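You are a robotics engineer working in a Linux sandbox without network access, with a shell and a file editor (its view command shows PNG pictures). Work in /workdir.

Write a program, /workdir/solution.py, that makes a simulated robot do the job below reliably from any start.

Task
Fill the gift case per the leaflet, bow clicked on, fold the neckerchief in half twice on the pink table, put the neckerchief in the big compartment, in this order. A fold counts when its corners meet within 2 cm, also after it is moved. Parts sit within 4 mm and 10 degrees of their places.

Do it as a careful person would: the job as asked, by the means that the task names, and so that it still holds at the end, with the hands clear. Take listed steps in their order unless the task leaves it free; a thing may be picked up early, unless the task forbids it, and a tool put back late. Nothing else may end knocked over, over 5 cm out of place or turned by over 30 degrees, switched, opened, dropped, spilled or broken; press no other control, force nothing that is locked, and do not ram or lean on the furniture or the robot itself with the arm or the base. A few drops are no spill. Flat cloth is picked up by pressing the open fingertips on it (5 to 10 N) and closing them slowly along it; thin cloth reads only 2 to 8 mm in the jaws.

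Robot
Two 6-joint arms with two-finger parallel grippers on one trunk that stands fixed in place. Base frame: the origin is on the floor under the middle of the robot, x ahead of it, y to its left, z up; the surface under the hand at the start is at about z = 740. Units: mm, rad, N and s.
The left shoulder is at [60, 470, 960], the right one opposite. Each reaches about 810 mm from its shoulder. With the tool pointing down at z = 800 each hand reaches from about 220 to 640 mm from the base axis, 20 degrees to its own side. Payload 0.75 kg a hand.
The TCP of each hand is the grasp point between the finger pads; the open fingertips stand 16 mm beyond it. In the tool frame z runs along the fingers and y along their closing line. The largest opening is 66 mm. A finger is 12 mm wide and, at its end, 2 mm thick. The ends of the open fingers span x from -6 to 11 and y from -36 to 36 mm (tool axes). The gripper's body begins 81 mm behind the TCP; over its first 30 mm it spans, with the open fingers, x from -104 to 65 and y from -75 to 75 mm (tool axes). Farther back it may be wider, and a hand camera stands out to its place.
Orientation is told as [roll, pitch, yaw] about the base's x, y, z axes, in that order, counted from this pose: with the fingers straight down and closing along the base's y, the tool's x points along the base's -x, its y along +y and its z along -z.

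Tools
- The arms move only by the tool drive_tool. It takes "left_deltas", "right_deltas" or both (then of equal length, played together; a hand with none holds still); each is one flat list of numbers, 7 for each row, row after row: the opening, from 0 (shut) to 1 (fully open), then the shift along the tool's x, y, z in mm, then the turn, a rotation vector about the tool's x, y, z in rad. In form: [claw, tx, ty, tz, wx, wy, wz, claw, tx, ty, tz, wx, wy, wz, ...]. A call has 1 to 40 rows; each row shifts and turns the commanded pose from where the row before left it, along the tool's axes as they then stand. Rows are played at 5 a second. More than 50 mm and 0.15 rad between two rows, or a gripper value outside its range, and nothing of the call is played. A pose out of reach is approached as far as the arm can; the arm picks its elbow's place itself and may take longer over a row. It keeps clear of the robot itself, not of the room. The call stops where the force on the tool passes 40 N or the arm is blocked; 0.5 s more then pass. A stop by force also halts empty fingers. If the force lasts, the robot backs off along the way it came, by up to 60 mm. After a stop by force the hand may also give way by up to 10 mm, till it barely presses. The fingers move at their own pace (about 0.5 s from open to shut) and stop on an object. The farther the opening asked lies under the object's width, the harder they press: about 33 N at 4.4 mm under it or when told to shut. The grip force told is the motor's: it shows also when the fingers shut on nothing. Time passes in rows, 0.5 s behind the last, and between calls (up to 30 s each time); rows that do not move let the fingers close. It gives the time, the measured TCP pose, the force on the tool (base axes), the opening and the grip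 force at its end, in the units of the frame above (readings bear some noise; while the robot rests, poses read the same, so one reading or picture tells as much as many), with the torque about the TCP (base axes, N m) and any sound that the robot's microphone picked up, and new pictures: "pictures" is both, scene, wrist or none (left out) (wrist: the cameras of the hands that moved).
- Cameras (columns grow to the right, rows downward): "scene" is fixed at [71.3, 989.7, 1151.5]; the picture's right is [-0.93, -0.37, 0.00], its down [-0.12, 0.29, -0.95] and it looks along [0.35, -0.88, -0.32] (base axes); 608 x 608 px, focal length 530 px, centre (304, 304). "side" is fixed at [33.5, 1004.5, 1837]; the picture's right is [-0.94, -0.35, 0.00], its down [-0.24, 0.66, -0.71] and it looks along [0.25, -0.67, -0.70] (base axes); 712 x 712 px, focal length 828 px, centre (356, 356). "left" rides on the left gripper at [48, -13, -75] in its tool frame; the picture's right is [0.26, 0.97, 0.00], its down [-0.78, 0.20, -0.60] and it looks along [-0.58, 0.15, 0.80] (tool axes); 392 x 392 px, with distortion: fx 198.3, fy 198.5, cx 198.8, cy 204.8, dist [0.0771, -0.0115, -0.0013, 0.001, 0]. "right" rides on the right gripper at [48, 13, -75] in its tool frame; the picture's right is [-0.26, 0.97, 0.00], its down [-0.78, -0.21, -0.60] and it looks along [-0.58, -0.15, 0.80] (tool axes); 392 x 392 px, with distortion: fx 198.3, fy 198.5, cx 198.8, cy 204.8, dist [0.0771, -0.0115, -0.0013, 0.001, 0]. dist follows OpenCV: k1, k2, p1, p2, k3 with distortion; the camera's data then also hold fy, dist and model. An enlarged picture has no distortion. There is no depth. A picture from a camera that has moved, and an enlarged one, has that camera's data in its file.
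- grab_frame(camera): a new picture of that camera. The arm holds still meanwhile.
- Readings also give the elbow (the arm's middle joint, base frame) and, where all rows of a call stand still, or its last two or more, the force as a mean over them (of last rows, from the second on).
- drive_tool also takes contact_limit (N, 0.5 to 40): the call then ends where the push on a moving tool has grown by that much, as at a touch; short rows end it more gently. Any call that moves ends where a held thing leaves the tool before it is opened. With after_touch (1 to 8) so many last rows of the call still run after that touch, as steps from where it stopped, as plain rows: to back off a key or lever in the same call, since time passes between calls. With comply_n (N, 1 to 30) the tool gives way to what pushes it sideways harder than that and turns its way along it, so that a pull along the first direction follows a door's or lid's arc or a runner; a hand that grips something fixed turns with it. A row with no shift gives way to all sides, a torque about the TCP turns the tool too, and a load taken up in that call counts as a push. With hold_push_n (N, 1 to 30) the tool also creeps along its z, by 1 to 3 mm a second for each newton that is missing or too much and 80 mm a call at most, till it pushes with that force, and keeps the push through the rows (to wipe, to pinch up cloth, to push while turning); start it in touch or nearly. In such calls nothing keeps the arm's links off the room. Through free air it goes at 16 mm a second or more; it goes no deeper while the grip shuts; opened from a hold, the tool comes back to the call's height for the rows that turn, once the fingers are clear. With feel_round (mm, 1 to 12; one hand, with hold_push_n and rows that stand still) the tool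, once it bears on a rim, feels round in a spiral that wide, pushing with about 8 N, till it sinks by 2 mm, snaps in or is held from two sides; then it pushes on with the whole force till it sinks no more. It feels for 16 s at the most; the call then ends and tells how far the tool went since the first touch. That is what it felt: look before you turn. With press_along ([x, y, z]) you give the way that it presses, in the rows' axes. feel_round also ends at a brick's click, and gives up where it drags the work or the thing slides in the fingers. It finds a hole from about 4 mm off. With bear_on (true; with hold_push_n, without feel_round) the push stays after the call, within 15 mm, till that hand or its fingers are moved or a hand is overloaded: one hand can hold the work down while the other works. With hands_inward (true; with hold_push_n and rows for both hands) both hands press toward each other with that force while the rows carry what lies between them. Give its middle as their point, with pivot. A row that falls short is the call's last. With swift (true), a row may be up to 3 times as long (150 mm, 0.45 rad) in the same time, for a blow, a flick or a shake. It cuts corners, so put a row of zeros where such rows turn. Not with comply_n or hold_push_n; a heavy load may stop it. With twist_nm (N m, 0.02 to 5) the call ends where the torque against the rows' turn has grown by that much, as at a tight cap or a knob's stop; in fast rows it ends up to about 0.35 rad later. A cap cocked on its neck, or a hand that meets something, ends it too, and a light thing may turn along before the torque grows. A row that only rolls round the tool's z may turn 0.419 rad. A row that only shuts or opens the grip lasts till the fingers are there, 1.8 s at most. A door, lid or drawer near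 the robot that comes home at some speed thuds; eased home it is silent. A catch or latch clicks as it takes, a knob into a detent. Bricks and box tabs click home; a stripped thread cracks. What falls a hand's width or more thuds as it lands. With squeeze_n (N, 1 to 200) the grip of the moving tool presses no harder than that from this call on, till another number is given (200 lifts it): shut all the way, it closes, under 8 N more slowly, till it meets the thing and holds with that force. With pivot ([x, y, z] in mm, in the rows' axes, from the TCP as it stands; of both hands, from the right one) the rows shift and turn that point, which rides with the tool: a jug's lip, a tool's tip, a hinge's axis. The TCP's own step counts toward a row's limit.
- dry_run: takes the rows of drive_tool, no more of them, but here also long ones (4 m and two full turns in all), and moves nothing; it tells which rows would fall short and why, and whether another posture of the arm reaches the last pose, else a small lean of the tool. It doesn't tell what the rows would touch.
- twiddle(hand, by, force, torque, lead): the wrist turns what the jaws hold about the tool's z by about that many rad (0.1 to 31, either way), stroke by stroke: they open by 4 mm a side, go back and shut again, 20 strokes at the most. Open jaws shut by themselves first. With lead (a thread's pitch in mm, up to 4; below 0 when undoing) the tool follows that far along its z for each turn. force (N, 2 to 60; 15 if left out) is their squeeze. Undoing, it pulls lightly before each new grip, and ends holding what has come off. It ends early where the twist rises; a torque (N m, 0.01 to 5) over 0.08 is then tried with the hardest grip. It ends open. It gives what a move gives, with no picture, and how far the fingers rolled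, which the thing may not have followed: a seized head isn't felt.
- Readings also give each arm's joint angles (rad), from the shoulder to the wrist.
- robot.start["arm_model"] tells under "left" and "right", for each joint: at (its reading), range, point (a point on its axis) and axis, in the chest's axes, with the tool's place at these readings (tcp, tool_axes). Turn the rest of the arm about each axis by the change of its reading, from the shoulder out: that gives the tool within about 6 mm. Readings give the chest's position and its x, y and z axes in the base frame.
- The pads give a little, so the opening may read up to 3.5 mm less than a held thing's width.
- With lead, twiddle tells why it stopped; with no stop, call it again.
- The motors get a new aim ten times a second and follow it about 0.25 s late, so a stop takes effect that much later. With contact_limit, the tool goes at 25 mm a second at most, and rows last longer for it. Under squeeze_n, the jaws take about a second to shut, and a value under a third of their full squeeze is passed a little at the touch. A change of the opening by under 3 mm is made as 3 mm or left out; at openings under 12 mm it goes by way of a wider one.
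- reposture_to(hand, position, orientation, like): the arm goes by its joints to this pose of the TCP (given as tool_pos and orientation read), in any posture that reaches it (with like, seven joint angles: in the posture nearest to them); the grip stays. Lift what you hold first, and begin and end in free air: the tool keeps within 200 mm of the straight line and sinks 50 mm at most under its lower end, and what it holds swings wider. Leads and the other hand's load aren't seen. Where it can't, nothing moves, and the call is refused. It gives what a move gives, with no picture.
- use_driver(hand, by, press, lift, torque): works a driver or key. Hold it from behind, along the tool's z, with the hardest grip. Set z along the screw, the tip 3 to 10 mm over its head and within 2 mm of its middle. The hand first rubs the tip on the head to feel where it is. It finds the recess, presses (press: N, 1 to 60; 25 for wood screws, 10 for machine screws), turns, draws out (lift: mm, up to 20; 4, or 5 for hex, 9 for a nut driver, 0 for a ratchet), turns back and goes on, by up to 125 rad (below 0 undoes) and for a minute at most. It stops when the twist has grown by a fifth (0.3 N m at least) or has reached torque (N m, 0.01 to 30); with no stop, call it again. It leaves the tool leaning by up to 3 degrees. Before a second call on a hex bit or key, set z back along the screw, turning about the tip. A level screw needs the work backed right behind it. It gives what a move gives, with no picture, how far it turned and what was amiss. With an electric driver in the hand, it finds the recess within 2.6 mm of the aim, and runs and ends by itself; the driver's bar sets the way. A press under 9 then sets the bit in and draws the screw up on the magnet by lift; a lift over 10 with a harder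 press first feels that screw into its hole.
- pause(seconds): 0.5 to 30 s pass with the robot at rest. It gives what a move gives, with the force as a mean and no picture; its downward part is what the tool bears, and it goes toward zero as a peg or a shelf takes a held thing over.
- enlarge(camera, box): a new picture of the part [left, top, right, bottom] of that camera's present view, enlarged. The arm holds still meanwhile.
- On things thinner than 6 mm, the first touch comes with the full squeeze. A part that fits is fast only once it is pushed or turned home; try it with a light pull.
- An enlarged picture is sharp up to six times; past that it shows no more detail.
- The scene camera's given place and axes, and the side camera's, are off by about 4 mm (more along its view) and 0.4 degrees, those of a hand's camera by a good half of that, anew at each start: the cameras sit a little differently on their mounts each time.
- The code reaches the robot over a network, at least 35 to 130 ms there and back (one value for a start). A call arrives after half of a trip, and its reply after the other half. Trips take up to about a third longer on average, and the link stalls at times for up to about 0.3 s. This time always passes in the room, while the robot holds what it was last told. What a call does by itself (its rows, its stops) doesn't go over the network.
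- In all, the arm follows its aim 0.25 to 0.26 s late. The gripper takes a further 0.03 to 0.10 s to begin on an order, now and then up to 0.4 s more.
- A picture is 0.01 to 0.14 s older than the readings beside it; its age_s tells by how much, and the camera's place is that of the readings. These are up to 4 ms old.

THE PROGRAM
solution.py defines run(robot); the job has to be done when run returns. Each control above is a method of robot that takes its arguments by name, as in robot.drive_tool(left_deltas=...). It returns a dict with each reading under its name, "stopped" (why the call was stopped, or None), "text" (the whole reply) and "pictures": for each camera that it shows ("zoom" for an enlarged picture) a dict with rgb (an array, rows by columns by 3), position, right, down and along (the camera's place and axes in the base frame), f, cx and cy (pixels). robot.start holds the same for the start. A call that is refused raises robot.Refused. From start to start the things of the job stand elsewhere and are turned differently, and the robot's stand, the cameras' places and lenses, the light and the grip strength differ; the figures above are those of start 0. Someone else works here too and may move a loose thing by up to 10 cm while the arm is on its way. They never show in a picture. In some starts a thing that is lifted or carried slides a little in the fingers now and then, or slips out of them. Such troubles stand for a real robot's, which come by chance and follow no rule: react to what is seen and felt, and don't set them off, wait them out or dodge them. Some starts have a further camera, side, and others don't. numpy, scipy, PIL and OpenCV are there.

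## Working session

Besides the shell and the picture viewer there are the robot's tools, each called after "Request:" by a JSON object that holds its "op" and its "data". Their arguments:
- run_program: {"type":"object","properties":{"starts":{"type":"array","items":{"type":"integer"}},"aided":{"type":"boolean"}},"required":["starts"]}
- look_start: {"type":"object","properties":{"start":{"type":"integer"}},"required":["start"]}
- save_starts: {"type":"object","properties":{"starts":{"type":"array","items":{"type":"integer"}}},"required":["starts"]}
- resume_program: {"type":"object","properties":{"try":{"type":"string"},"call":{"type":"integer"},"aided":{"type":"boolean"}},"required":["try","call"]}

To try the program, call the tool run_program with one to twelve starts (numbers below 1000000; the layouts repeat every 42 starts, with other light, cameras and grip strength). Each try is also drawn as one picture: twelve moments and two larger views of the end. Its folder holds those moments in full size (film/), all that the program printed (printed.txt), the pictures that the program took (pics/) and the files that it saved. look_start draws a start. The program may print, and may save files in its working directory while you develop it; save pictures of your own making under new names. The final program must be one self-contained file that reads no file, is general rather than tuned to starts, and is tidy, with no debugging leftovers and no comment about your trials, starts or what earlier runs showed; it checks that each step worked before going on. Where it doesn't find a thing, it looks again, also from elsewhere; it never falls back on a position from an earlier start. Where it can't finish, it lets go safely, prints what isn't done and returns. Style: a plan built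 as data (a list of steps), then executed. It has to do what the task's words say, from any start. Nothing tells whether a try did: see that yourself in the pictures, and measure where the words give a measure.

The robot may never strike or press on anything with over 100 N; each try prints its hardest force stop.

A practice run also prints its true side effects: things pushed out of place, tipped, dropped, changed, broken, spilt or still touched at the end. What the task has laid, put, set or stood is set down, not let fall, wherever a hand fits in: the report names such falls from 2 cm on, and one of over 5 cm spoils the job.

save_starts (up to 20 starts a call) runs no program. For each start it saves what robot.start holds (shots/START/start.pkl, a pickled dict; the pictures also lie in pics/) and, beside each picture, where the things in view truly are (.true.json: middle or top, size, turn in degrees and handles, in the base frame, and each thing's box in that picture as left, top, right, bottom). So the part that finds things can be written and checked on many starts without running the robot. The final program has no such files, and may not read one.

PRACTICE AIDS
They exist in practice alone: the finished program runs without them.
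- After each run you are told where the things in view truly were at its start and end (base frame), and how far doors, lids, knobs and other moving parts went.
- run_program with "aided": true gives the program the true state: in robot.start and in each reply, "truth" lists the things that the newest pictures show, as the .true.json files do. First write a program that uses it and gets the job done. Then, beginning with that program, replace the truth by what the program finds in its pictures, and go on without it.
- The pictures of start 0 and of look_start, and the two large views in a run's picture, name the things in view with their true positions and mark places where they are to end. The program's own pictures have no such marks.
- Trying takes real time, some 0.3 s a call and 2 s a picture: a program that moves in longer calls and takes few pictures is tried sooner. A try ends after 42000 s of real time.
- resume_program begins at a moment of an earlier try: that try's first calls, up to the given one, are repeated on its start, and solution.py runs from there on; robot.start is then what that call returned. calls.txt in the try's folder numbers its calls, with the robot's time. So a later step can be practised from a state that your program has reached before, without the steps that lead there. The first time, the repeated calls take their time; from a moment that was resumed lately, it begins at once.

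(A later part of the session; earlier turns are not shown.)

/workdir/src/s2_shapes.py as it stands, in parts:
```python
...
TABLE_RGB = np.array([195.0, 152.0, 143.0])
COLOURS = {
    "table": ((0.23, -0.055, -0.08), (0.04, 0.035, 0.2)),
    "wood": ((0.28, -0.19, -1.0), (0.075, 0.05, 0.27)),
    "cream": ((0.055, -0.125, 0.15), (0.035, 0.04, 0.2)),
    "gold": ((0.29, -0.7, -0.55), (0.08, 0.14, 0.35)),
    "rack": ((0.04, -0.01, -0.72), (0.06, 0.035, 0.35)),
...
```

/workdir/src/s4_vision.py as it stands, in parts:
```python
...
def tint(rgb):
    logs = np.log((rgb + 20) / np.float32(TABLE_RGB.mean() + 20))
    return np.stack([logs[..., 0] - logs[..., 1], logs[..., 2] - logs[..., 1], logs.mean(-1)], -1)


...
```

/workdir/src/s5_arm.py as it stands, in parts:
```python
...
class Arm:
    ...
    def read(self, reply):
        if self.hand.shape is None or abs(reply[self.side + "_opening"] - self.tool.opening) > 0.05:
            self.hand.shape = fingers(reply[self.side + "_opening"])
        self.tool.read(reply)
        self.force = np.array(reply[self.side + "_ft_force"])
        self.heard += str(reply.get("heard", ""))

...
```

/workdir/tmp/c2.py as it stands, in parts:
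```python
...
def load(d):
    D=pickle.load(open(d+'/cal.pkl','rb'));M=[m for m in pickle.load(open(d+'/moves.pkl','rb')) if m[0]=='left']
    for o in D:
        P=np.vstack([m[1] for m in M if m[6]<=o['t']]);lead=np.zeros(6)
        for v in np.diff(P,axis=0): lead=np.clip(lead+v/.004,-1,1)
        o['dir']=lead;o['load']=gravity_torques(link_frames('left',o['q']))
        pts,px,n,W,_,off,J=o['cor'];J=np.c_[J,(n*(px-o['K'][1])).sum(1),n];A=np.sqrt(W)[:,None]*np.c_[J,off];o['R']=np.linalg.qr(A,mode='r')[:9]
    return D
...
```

View /workdir/tmp/m.png

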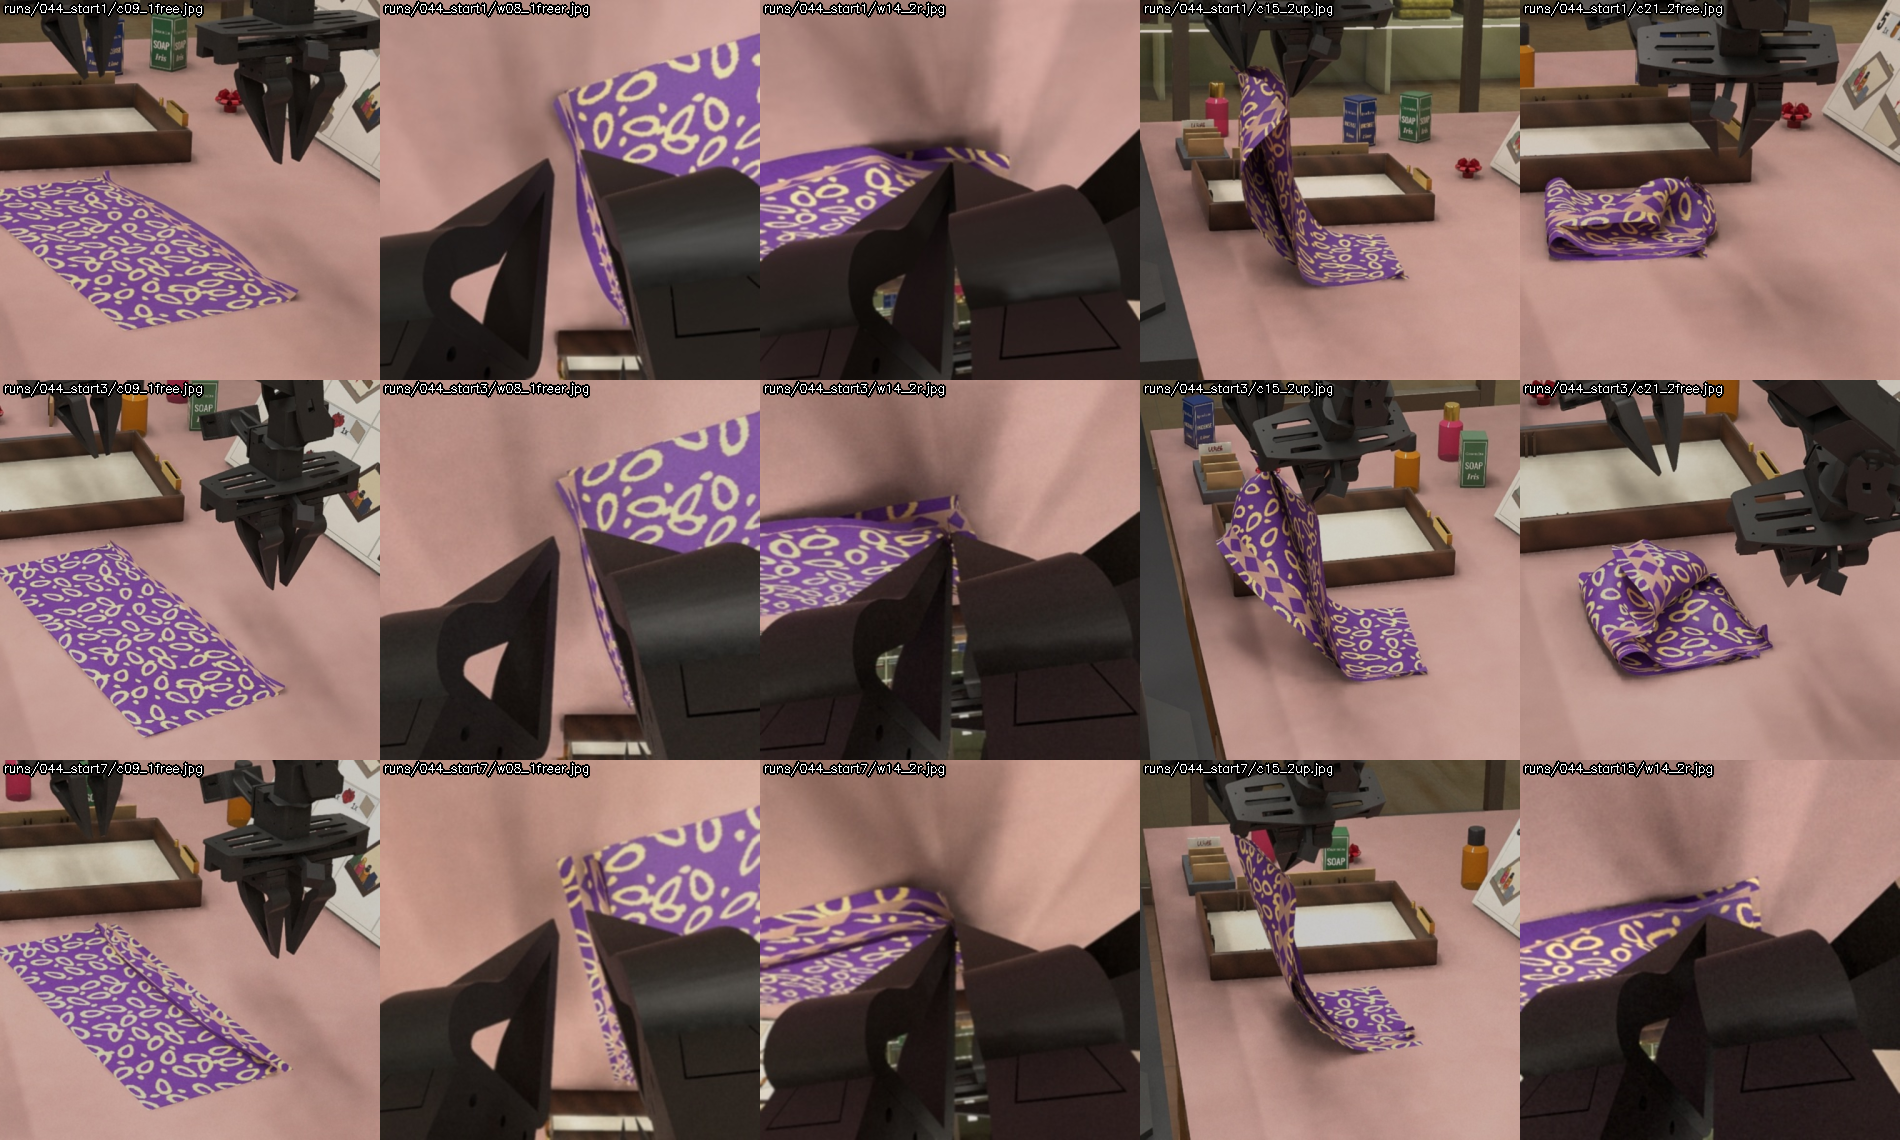

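```bash
cd /workdir && ls tmp/main*.py && cat tmp/main13.py | head -50; for n in 036 037 038 039 040 041; do for d in runs/${n}_*; do echo "$d: $(grep -E 'TEST|PINCH' $d/out.txt | cut -d' ' -f3- | cut -c1-60 | tr '\n' ';' | sed "s/'left'/L/g; s/'right'/R/g" | cut -c1-330)"; done; done
```

```text
tmp/main1.py
tmp/main10.py
tmp/main11.py
tmp/main12.py
tmp/main13.py
tmp/main14.py
tmp/main15.py
tmp/main16.py
tmp/main2.py
tmp/main3.py
tmp/main4.py
tmp/main5.py
tmp/main6.py
tmp/main7.py
tmp/main8.py
tmp/main9.py
def pinch(world, B, holds, tag, op=66, again=44, th=0.7):
    todo = list(holds)
    for k in range(4):
        for a in todo:
            a.grip = again if k else op; a.move(raised(B @ holds[a], 28), step=15); a.resync(); press_on(a, B @ holds[a], 6, th)
        gather(todo, 6); o = [a.tool.opening for a in todo]; t = top(world)
        for a in todo:
            try: a.move(raised(a.pose(), 20), step=5); a.move(raised(a.pose(), -17), step=5)
            except Trouble: pass
        note('TEST', tag, [a.side for a in todo], o, [a.tool.opening for a in todo], t)
        todo = [a for a in todo if a.tool.opening < 0.5]
        if not todo: break
    shot(world, tag + 'held')
    if todo: raise Trouble('no hold')

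def fold(world, tag):
    cloth = world.cloth; B = cloth.pose(); holds = crease_holds(world, B, cloth.shape.high[1] - 14)
    for a in list(holds)[::-1]:
        a.grip = 66; travel(world, a, lean_into_reach(a, raised(B @ holds[a], 80)))
    if tag == '1': B = locate(world, cloth)
    shot(world, tag + 'flat')
    pinch(world, B, holds, tag, th=0.7 * int(tag))
    at = lambda x, h: frame((x, B[1, 3], 740 + h))
    carry(holds, [B, raised(B, 50)]); shot(world, tag + 'tent')
    carry(holds, [raised(B, 50), raised(B, 185), at(215, 175)]); shot(world, tag + 'hang')
    carry(holds, [at(215, 175), at(290, 138), at(370, 105), at(435, 50), at(470, 10)], 10)
    grips(world, holds, [18, 18])
    carry(holds, [at(470, 10), at(485, 22), at(485, 120)])
    cloth.put(None, at(395, 0) @ yawed(-QUARTER * (tag == '1')), np.zeros(6))
    gaps(world, shot(world, tag + 'free'))
    park(world, world.arms['left']); look_at_cloth(world, world.arms['right'])

def stow(world, v):
    cloth = world.cloth; L, R = world.arms['left'], world.arms['right']; hx, hy = cloth.shape.high[:2]
    B = cloth.pose() @ frame((hx + 8 - 20, 0, 0))
    holds = crease_holds(world, B, hy - 22) if v % 2 else {R: crease_hand(R, 0, 0.7)}
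    for a in list(holds)[::-1]:
        a.grip = 40; travel(world, a, lean_into_reach(a, raised(B @ holds[a], 80)))
    pinch(world, B, {a: frame(turn=(0, 0.03, 0)) @ h for a, h in holds.items()}, '3', 40, 50, 1.4)
    at = lambda x, h: world.case.pose() @ frame((x - 60, 0, h))
    carry(holds, [B, raised(B, 50), raised(B, 200), at(-110, 190)]); shot(world, '3hang')
    carry(holds, [at(-110, 190), at(-110, 150), at(-40, 130), at(20, 90), at(60, 45), at(90, 16)], 10)
    grips(world, holds, [18, 18])
    carry(holds, [at(90, 16), at(95, 28), at(95, 120)])
    cloth.put(None, at(20, 6), np.zeros(6))
    gaps(world, shot(world, '3free'))
    park(world, R); look_at_cloth(world, L, 746)
    hx, hy = cloth.shape.high[:2]; C = cloth.pose() @ frame((-hx, -hy, 0)); G = world.case.pose() @ frame((-135, -100, 6))
    hand = min((on_top(hand_at((62, 62, 0), yaw)) for yaw in np.radians([45, -135])), key=lambda h: strain(L, G @ h, 30))
    travel(world, L, raised(C @ hand, 50)); L.move(raised(C @ hand, 8)); L.move(raised(C @ hand, 2), step=3); L.push(-1.5 * UP)
runs/036_start1: 1 1.60 0.00 10;
runs/036_start15: 1 1.60 1.60 13;
runs/036_start3: 1 3.40 3.90 12;far 43.63 [[99.0, 162.0, 116.0], [-103.0, -46.0, -16.0], [19;2 0.00 0.50 42;2 0.00 0.50 42;2 0.00 0.50 42;
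runs/036_start7: 1 1.40 0.00 7;1 1.40 0.00 7;
runs/037_start1: 1 2.10 2.60 12;
runs/037_start15: 1 1.60 1.60 16;far 194.17 [[79.0, 167.0, 70.0], [79.0, -153.0, 83.0], [189.;2 1.90 1.90 46;far 175.26 [[180.0, -31.0, 1.0], [80.0, -42.0, 84.0], [76.0,;
runs/037_start3: 1 0.00 1.80 19;1 1.30 1.80 34;far 189.00 [[76.0, 161.0, 85.0], [79.0, -153.0, 88.0], [183.;2 1.80 2.10 59;far 164.58 [[155.0, -28.0, 45.0], [156.0, 22.0, 8.0], [173.0;
runs/037_start7: 1 0.00 1.80 16;1 1.80 1.80 16;far 184.59 [[78.0, 162.0, 75.0], [76.0, -160.0, 79.0], [190.;2 1.90 1.80 35;far 151.07 [[183.0, -43.0, 11.0], [107.0, 44.0, 1.0], [79.0,;
runs/038_start1: 1 left 25 0.00 0.00 10;1 left 25 2.10 2.10 18;1 right 25 2.10 1.80 17;2 left 25 2.30 2.10 21;2 right 25 0.00 0.00 21;2 right 25 0.00 0.00 21;2 right 25 0.00 0.00 21;
runs/038_start15: 1 left 0 1.60 1.60 16;1 right 0 1.60 1.60 22;2 left 0 0.00 0.00 15;2 left 0 0.00 0.00 15;2 left 0 0.00 0.00 15;2 left 0 0.00 0.00 15;2 right 0 2.60 1.90 32;
runs/038_start3: 1 left 45 1.80 1.80 20;1 right 45 2.90 0.00 22;1 right 45 8.30 1.80 22;2 left 45 1.80 1.80 27;2 right 45 0.00 0.00 27;2 right 45 0.00 0.00 27;2 right 45 0.00 0.00 27;2 right 45 0.00 0.00 27;
runs/038_start7: 1 left 45 1.80 1.60 22;1 right 90 1.80 1.80 22;2 left 45 0.00 0.00 27;2 left 45 2.40 1.90 38;2 right 90 0.00 0.00 33;2 right 90 0.00 0.00 32;2 right 90 2.90 0.00 28;2 right 90 0.00 0.00 29;
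runs/039_start1: 0 0 0 66.00 [ 0. -0. 14.] [ 0.5 14.3  1.3] [-171.  170. -169;0 1 0 58.00 [ 0. -0. 14.] [ 0.4 14.5  1.3] [-171.  169. -164;0 2 0 51.50 [-1. -1. 14.] [ 0.4 14.6  1.3] [-171.  166. -161;0 3 0 44.70 [ 0. -1. 14.] [ 0.5 14.7  1.3] [-171.  162. -156;0 4 0 43.90 [ 3.  2. -3.] [-1.  14.8  5.9] [-171.  164. -160;1 0 0 66.00 [-4. -0. 11.]
runs/039_start3: 0 0 0 54.10 [ 0. -2. 14.] [-0.3 14.2  1.2] [-169.  170. -169;0 1 0 46.30 [-0.  0. 14.] [-0.4 14.2  1.2] [-169.  167. -163;0 2 0 39.50 [-1. -0. 14.] [-0.4 14.3  1.3] [-170.  163. -158;0 3 0 32.50 [-0. -1. 14.] [-0.4 14.3  1.3] [-170.  159. -152;0 4 0 32.00 [ 2. -0. -2.] [-1.7 15.1  6.2] [-170.  160. -156;1 0 0 66.00 [-2. -0. 13.]
runs/040_start1: 1 [L, R] [0.0, 2.1] [0.0, 1.8] 1;1 [L] [1.8] [1.8] 17;2 [L, R] [2.3, 1.8] [2.3, 1.8] 46;3 [R] [1.8] [1.8] 26;
runs/040_start3: 1 [L, R] [2.1, 0.0] [1.8, 0.0] 1;1 [R] [1.8] [1.8] 3;2 [L, R] [2.3, 2.1] [2.3, 2.1] 18;3 [L, R] [0.0, 2.3] [0.0, 2.1] 22;3 [L] [2.6] [2.6] 48;
runs/041_start1: scoop 0 2 (0, 339) [[-170.0, 170.0, 0.0], [-169.0, -170.0, 0;scoop 0 2 (0, 332) [[-171.0, 178.0, 0.0], [-167.0, -162.0, 0;scoop -150 8 (0, 335) [[-170.0, 179.0, 0.0], [-169.0, -161.0;
runs/041_start3: 6 0 2 14.00 [(0, 340), (58, 0, 337), (50, 0, 337), (42, 0, 3;16 0 2 13.60 [(0, 332), (58, 0, 320), (50, 1, 311), (42, 0, ;26 0 2 18.00 [(15, 291), (58, 11, 286), (50, 17, 276), (42, ;16 0.50 2 15.70 [(13, 282), (58, 15, 275), (50, 21, 264), (';6 0 0 10.40 [(12, 280), (44, 23, 257), ('re', np.float64(11.;16 0 0 10.30 [(16, 276), 
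```

```bash
cd /workdir && sed -n 1,135p src/s4_vision.py; ls tools; ls runs/044_start7/pics | tail -30 | tr '\n' ' '
```

```text
# ---------------------------------------------------------------------------------------------
# Pictures
# ---------------------------------------------------------------------------------------------

def sample(image, pixels):
    return cv2.remap(image, pixels.astype(np.float32), None, cv2.INTER_LINEAR, borderMode=cv2.BORDER_REPLICATE)


def tint(rgb):
    logs = np.log((rgb + 20) / np.float32(TABLE_RGB.mean() + 20))
    return np.stack([logs[..., 0] - logs[..., 1], logs[..., 2] - logs[..., 1], logs.mean(-1)], -1)


def likeness(tints, colour):
    mean, spread = np.array(COLOURS[colour], np.float32)
    red, blue, light = ((tints[..., k] - mean[k]) / spread[k] for k in range(3))
    if colour in ("table", "cream"):  # these often lie in shadow
        light = np.maximum(light, 0.55 * light)
    return np.square(np.square(6 / (6 + red * red + blue * blue + light * light)))


class View:
    """A picture, balanced on the table's colour, with the camera that took it."""
    STRANGE = 0.0002  # the likeness of any pixel to colours that are not listed

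    def __init__(self, picture, camera, balance=1.0, arms=()):
        self.camera, self.pose, self.arms = camera, camera.pose(), list(arms)
        self.rgb = cv2.GaussianBlur((np.asarray(picture["rgb"]) * balance).astype(np.float32), (0, 0), 0.7)
        self.size = np.array(self.rgb.shape[1::-1])
        self.focal = np.array([picture["f"], picture.get("fy", picture["f"])])
        self.centre = np.array([picture["cx"], picture["cy"]]) - 0.5
        self.distortion = np.array(picture.get("dist", np.zeros(5)), float)
        self.tints, self.masks = tint(self.rgb), {}

    def keep(self):
        """Unties a hand camera's view from the arm, so that it stays of use when that moves on."""
        self.camera = copy.copy(self.camera)
        tool = self.camera.parent = copy.copy(self.camera.parent)
        tool.wobble = tool.belief.clone(tool.wobble)
        return self

    def project(self, points):
        local = apply(inv(self.pose), points)
        x, y = np.moveaxis(local[..., :2] / np.maximum(local[..., 2:], 1e-3), -1, 0)
        k1, k2, p1, p2, _ = self.distortion
        r2 = np.minimum(x * x + y * y, 3)
        gain = 1 + k1 * r2 + k2 * r2 * r2 + np.clip(2 * (p1 * y + p2 * x), -0.1, 0.1)
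        return np.stack([x * gain + p2 * r2, y * gain + p1 * r2], -1) * self.focal + self.centre

    def rays(self, pixels):
        flat = (np.asarray(pixels, float) - self.centre) / self.focal
        if self.distortion.any():
            flat = cv2.undistortPoints(flat[:, None], np.eye(3), self.distortion)[:, 0]
        return unit(np.c_[flat, np.ones(len(flat))]) @ self.pose[:3, :3].T

    def shows(self, pixels, margin=0):
        return ((pixels > margin) & (pixels < self.size - 1 - margin)).all(-1)

    def grid(self, count):
        steps = (np.arange(count) + 0.5) / count
        return np.stack(np.meshgrid(steps, steps), -1).reshape(-1, 2) * self.size

    def likeness_to_any(self):
        return sum(likeness(self.tints, colour) for colour in COLOURS)

    def chance(self, pixels, colour, against=""):
        """The chance that these pixels have the colour rather than the other one, or any other."""
        if (colour, against) not in self.masks:
            own = likeness(self.tints, colour)
            if against:
                total = own + likeness(self.tints, against)
            else:
                total = self.likeness_to_any - sum(likeness(self.tints, name) for name in PALE - {colour} if colour in PALE)
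            self.masks[colour, against] = np.uint8(255 * own / (total + self.STRANGE))
        return sample(self.masks[colour, against], pixels) / np.float32(255)


def cast(view, scene, pixels):
    """For each pixel: distance, index in the scene, solid and colour of what should be seen there."""
    rays, eye = view.rays(pixels), view.pose[:3, 3]
    depth, colour = np.full(len(rays), np.inf), np.full(len(rays), "", "U8")
    index, solid = np.full((2, len(rays)), -1)
    for k, (shape, pose) in enumerate(scene):
        near = np.flatnonzero(norm(np.cross(rays, apply(pose, shape.middle) - eye), axis=1) < shape.radius)
        if len(near):
            reach, hit = shape.cast(apply(inv(pose), eye), rays[near] @ pose[:3, :3])
            closer = reach < depth[near]
            near, hit = near[closer], hit[closer]
            depth[near], index[near], solid[near], colour[near] = reach[closer], k, hit, shape.colours[hit]
    return depth, index, solid, colour


class Outline:
    """Points on the visible outline of a shape, with the colours expected on both sides."""

    def __init__(self, view, shape, pose, others, count=300):
        self.view = view
        eye = view.pose[:3, 3]
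        facing = shape.planes[:, :3] @ apply(inv(pose), eye) + shape.planes[:, 3] > 0
        edges = shape.edges[facing[shape.edges[:, 2]] != facing[shape.edges[:, 3]]]
        starts, ends = apply(pose, shape.points[edges[:, 0]]), apply(pose, shape.points[edges[:, 1]])
        lengths = np.r_[0, np.cumsum(norm(ends - starts, axis=1))]
        along = np.interp((np.arange(4000) + 0.5) / 4000 * lengths[-1], lengths, np.arange(len(lengths)))
        edge = along.astype(int)
        points = starts[edge] + (ends - starts)[edge] * (along - edge)[:, None]
        pixels = view.project(points)
        tangents = view.project(points + unit(ends - starts)[edge] * lengths[-1] / 4000) - pixels
        run = np.cumsum(norm(tangents, axis=1) * view.shows(pixels, 5))
        keep = np.flatnonzero(np.diff(run // max(2.5, run[-1] / count), prepend=0))
        self.points, self.pixels, self.normals = points[keep], pixels[keep], unit(tangents[keep] @ [[0, 1], [-1, 0]])
        self.pairs, self.trust = [], np.zeros(0)
        if len(keep):
            self.keep_visible(edges[edge[keep], 4], [(shape, pose)] + others)

    def keep_visible(self, solids, scene):
        view = self.view
        sides = np.r_[self.pixels - 1.2 * self.normals, self.pixels + 1.2 * self.normals]
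        depth, index, solid, colour = (a.reshape(2, -1) for a in cast(view, scene, sides))
        own = (index == 0) & (solid == solids)
        flip = own[1]
        self.normals[flip] *= -1
        depth[:, flip], colour[:, flip] = depth[::-1, flip], colour[::-1, flip]
        distance = norm(self.points - view.pose[:3, 3], axis=1)
        keep = ((own[0] != own[1]) & (colour[0] != colour[1]) & (colour[0] != "")
                & (depth[1] > distance * (1 - 8 / view.focal[0]) - 3))
        self.points, self.pixels, self.normals = self.points[keep], self.pixels[keep], self.normals[keep]
        inner, outer = colour[:, keep]
        self.pairs = [(pair, (inner == pair[0]) & (outer == pair[1])) for pair in sorted(set(zip(inner, outer)))]
        self.trust = np.where(outer == "", 0.3, 1.0)
        self.scale = view.focal[0] / distance[keep]
        self.beyond = 3.0 * self.scale[:, None] * self.normals
        if len(self):
at.py
b.sh
bund.py
cl.sh
col.py
core0.py
csim.py
ed.py
fing.py
fric.py
geo.py
lib.py
mont.py
o.sh
rect.py
reg.py
tab.py
tcase.py
tsurv.py
157_right.json 157_right.png 159_right.json 159_right.png 163_side.json 163_side.png 176_right.json 176_right.png 178_zoom.json 178_zoom.png 179_zoom.json 179_zoom.png 180_side.json 180_side.png 185_side.json 185_side.png 186_zoom.json 186_zoom.png 187_side.json 187_side.png 188_left.json 188_left.png 189_right.json 189_right.png 192_side.json 192_side.png 193_left.json 193_left.png 194_right.json 194_right.png 
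```

```bash
cd /workdir && grep -A26 "^COLOURS" src/s2_shapes.py | cut -c1-110; grep "^TABLE_RGB" src/*.py; cat > tmp/cc.py <<'E'
import glob, sys
exec(''.join(open(f).read() for f in sorted(glob.glob('/workdir/src/s*.py'))))
out = []
for s in (1, 3, 7, 15):
    fs = sorted(glob.glob(f'runs/044_start{s}/pics/*_left.png'))
    import json
    fs = [f for f in fs if json.load(open(f[:-3] + 'json'))['position'][1] < 50][:5]
    for f in (fs[0], fs[2], fs[3] if len(fs) > 3 else fs[1]):
        im = cv2.imread(f); rgb = im[..., ::-1].astype(np.float32); t = tint(rgb)
        pink = (abs(t - COLOURS['table'][0]) < (0.13, 0.18, 0.6)).all(2); b = TABLE_RGB / np.median(rgb[pink], 0)
        t = tint(cv2.GaussianBlur(np.float32(rgb * b), (0, 0), 0.7))
        y = (t[..., 1] < -0.22) & (t[..., 0] < 0.22) & (t[..., 2] > -0.5); p = t[..., 1] > 0.3
        print(s, 'yellow', np.median(t[y], 0), 'purple', np.median(t[p], 0), 'table', np.percentile(t[pink], [1, 50, 99], axis=0).round(2).tolist())
        m = im // 3; m[y] = (0, 255, 255); m[p] = (255, 0, 255); out.append(np.hstack([im, m]))
cv2.imwrite('tmp/m.png', cv2.resize(np.vstack([np.hstack(out[k:k + 3]) for k in range(0, 12, 3)]), None, fx=0.8, fy=0.8, interpolation=cv2.INTER_AREA))
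E
python3 tmp/cc.py
```

```text
COLOURS = {
    "table": ((0.23, -0.055, -0.08), (0.04, 0.035, 0.2)),
    "wood": ((0.28, -0.19, -1.0), (0.075, 0.05, 0.27)),
    "cream": ((0.055, -0.125, 0.15), (0.035, 0.04, 0.2)),
    "gold": ((0.29, -0.7, -0.55), (0.08, 0.14, 0.35)),
    "rack": ((0.04, -0.01, -0.72), (0.06, 0.035, 0.35)),
    "ply": ((0.24, -0.34, -0.4), (0.05, 0.055, 0.4)),
    "card": ((0.085, -0.1, -0.2), (0.05, 0.04, 0.3)),
    "black": ((0.09, -0.06, -1.28), (0.06, 0.04, 0.25)),
    "green": ((-0.22, -0.28, -0.6), (0.16, 0.08, 0.3)),
    "blue": ((-0.04, 0.32, -0.75), (0.14, 0.14, 0.3)),
    "rose": ((0.9, 0.25, -0.62), (0.2, 0.09, 0.25)),
    "amber": ((0.47, -0.92, -0.7), (0.1, 0.22, 0.25)),
    "red": ((1.08, 0.1, -0.95), (0.28, 0.08, 0.35)),
    "paper": ((0.05, -0.07, 0.18), (0.04, 0.045, 0.2)),
    "purple": ((0.31, 0.32, -0.2), (0.09, 0.2, 0.25)),
}
PALE = {"cream", "card", "paper"}


def block(xs, ys, zs):
    return np.array(list(itertools.product(xs, ys, zs)), float)


def wall(xs, ys, height, radius):
    """A block whose top and upright edges are rounded."""
    points = []
src/s2_shapes.py:TABLE_RGB = np.array([195.0, 152.0, 143.0])
1 yellow [ 0.13462134 -0.351298    0.253663  ] purple [ 0.4174201   0.6166112  -0.25398844] table [[0.14, -0.19, -0.39], [0.22, -0.05, -0.01], [0.26, 0.12, 0.36]]
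1 yellow [ 0.13570313 -0.30729133  0.18060434] purple [ 0.4027196   0.5569296  -0.44492805] table [[0.14, -0.2, -0.56], [0.23, -0.06, -0.01], [0.29, 0.09, 0.17]]
1 yellow [ 0.16128924 -0.2994129   0.10415141] purple [ 0.4482415  0.5759523 -0.5459318] table [[0.14, -0.19, -0.52], [0.24, -0.04, -0.01], [0.29, 0.08, 0.15]]
3 yellow [ 0.14546666 -0.35539806  0.19843067] purple [ 0.44307113  0.6064704  -0.3009823 ] table [[0.15, -0.19, -0.36], [0.23, -0.06, -0.01], [0.27, 0.1, 0.27]]
3 yellow [ 0.10206714 -0.30354574  0.1291864 ] purple [ 0.4007594   0.54917246 -0.46974656] table [[0.13, -0.19, -0.63], [0.23, -0.05, -0.01], [0.29, 0.07, 0.15]]
3 yellow [ 0.15073194 -0.32266638  0.04624693] purple [ 0.4359575   0.54828864 -0.47114557] table [[0.14, -0.18, -0.68], [0.24, -0.04, -0.01], [0.28, 0.06, 0.12]]
7 yellow [ 0.14126351 -0.36002952  0.1484476 ] purple [ 0.42587265  0.605846   -0.3050604 ] table [[0.14, -0.2, -0.37], [0.22, -0.06, -0.01], [0.27, 0.12, 0.25]]
7 yellow [ 0.14351214 -0.31167096  0.09213345] purple [ 0.38588697  0.5530746  -0.46782255] table [[0.13, -0.2, -0.58], [0.22, -0.06, -0.01], [0.29, 0.1, 0.15]]
7 yellow [ 0.14065354 -0.31043106  0.02263472] purple [ 0.4369412   0.60096645 -0.43188643] table [[0.13, -0.19, -0.61], [0.23, -0.05, -0.01], [0.28, 0.09, 0.1]]
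15 yellow [ 0.13631126 -0.3610193   0.21298312] purple [ 0.41915485  0.63663036 -0.28426188] table [[0.15, -0.22, -0.33], [0.22, -0.05, -0.01], [0.26, 0.07, 0.34]]
15 yellow [ 0.14832197 -0.31778008  0.21997541] purple [ 0.39515707  0.57444227 -0.42707044] table [[0.14, -0.22, -0.52], [0.23, -0.04, -0.01], [0.29, 0.06, 0.22]]
15 yellow [ 0.1765801  -0.31046218  0.05829818] purple [ 0.42838642  0.58233106 -0.43425938] table [[0.15, -0.2, -0.47], [0.24, -0.03, -0.01], [0.31, 0.07, 0.14]]
```

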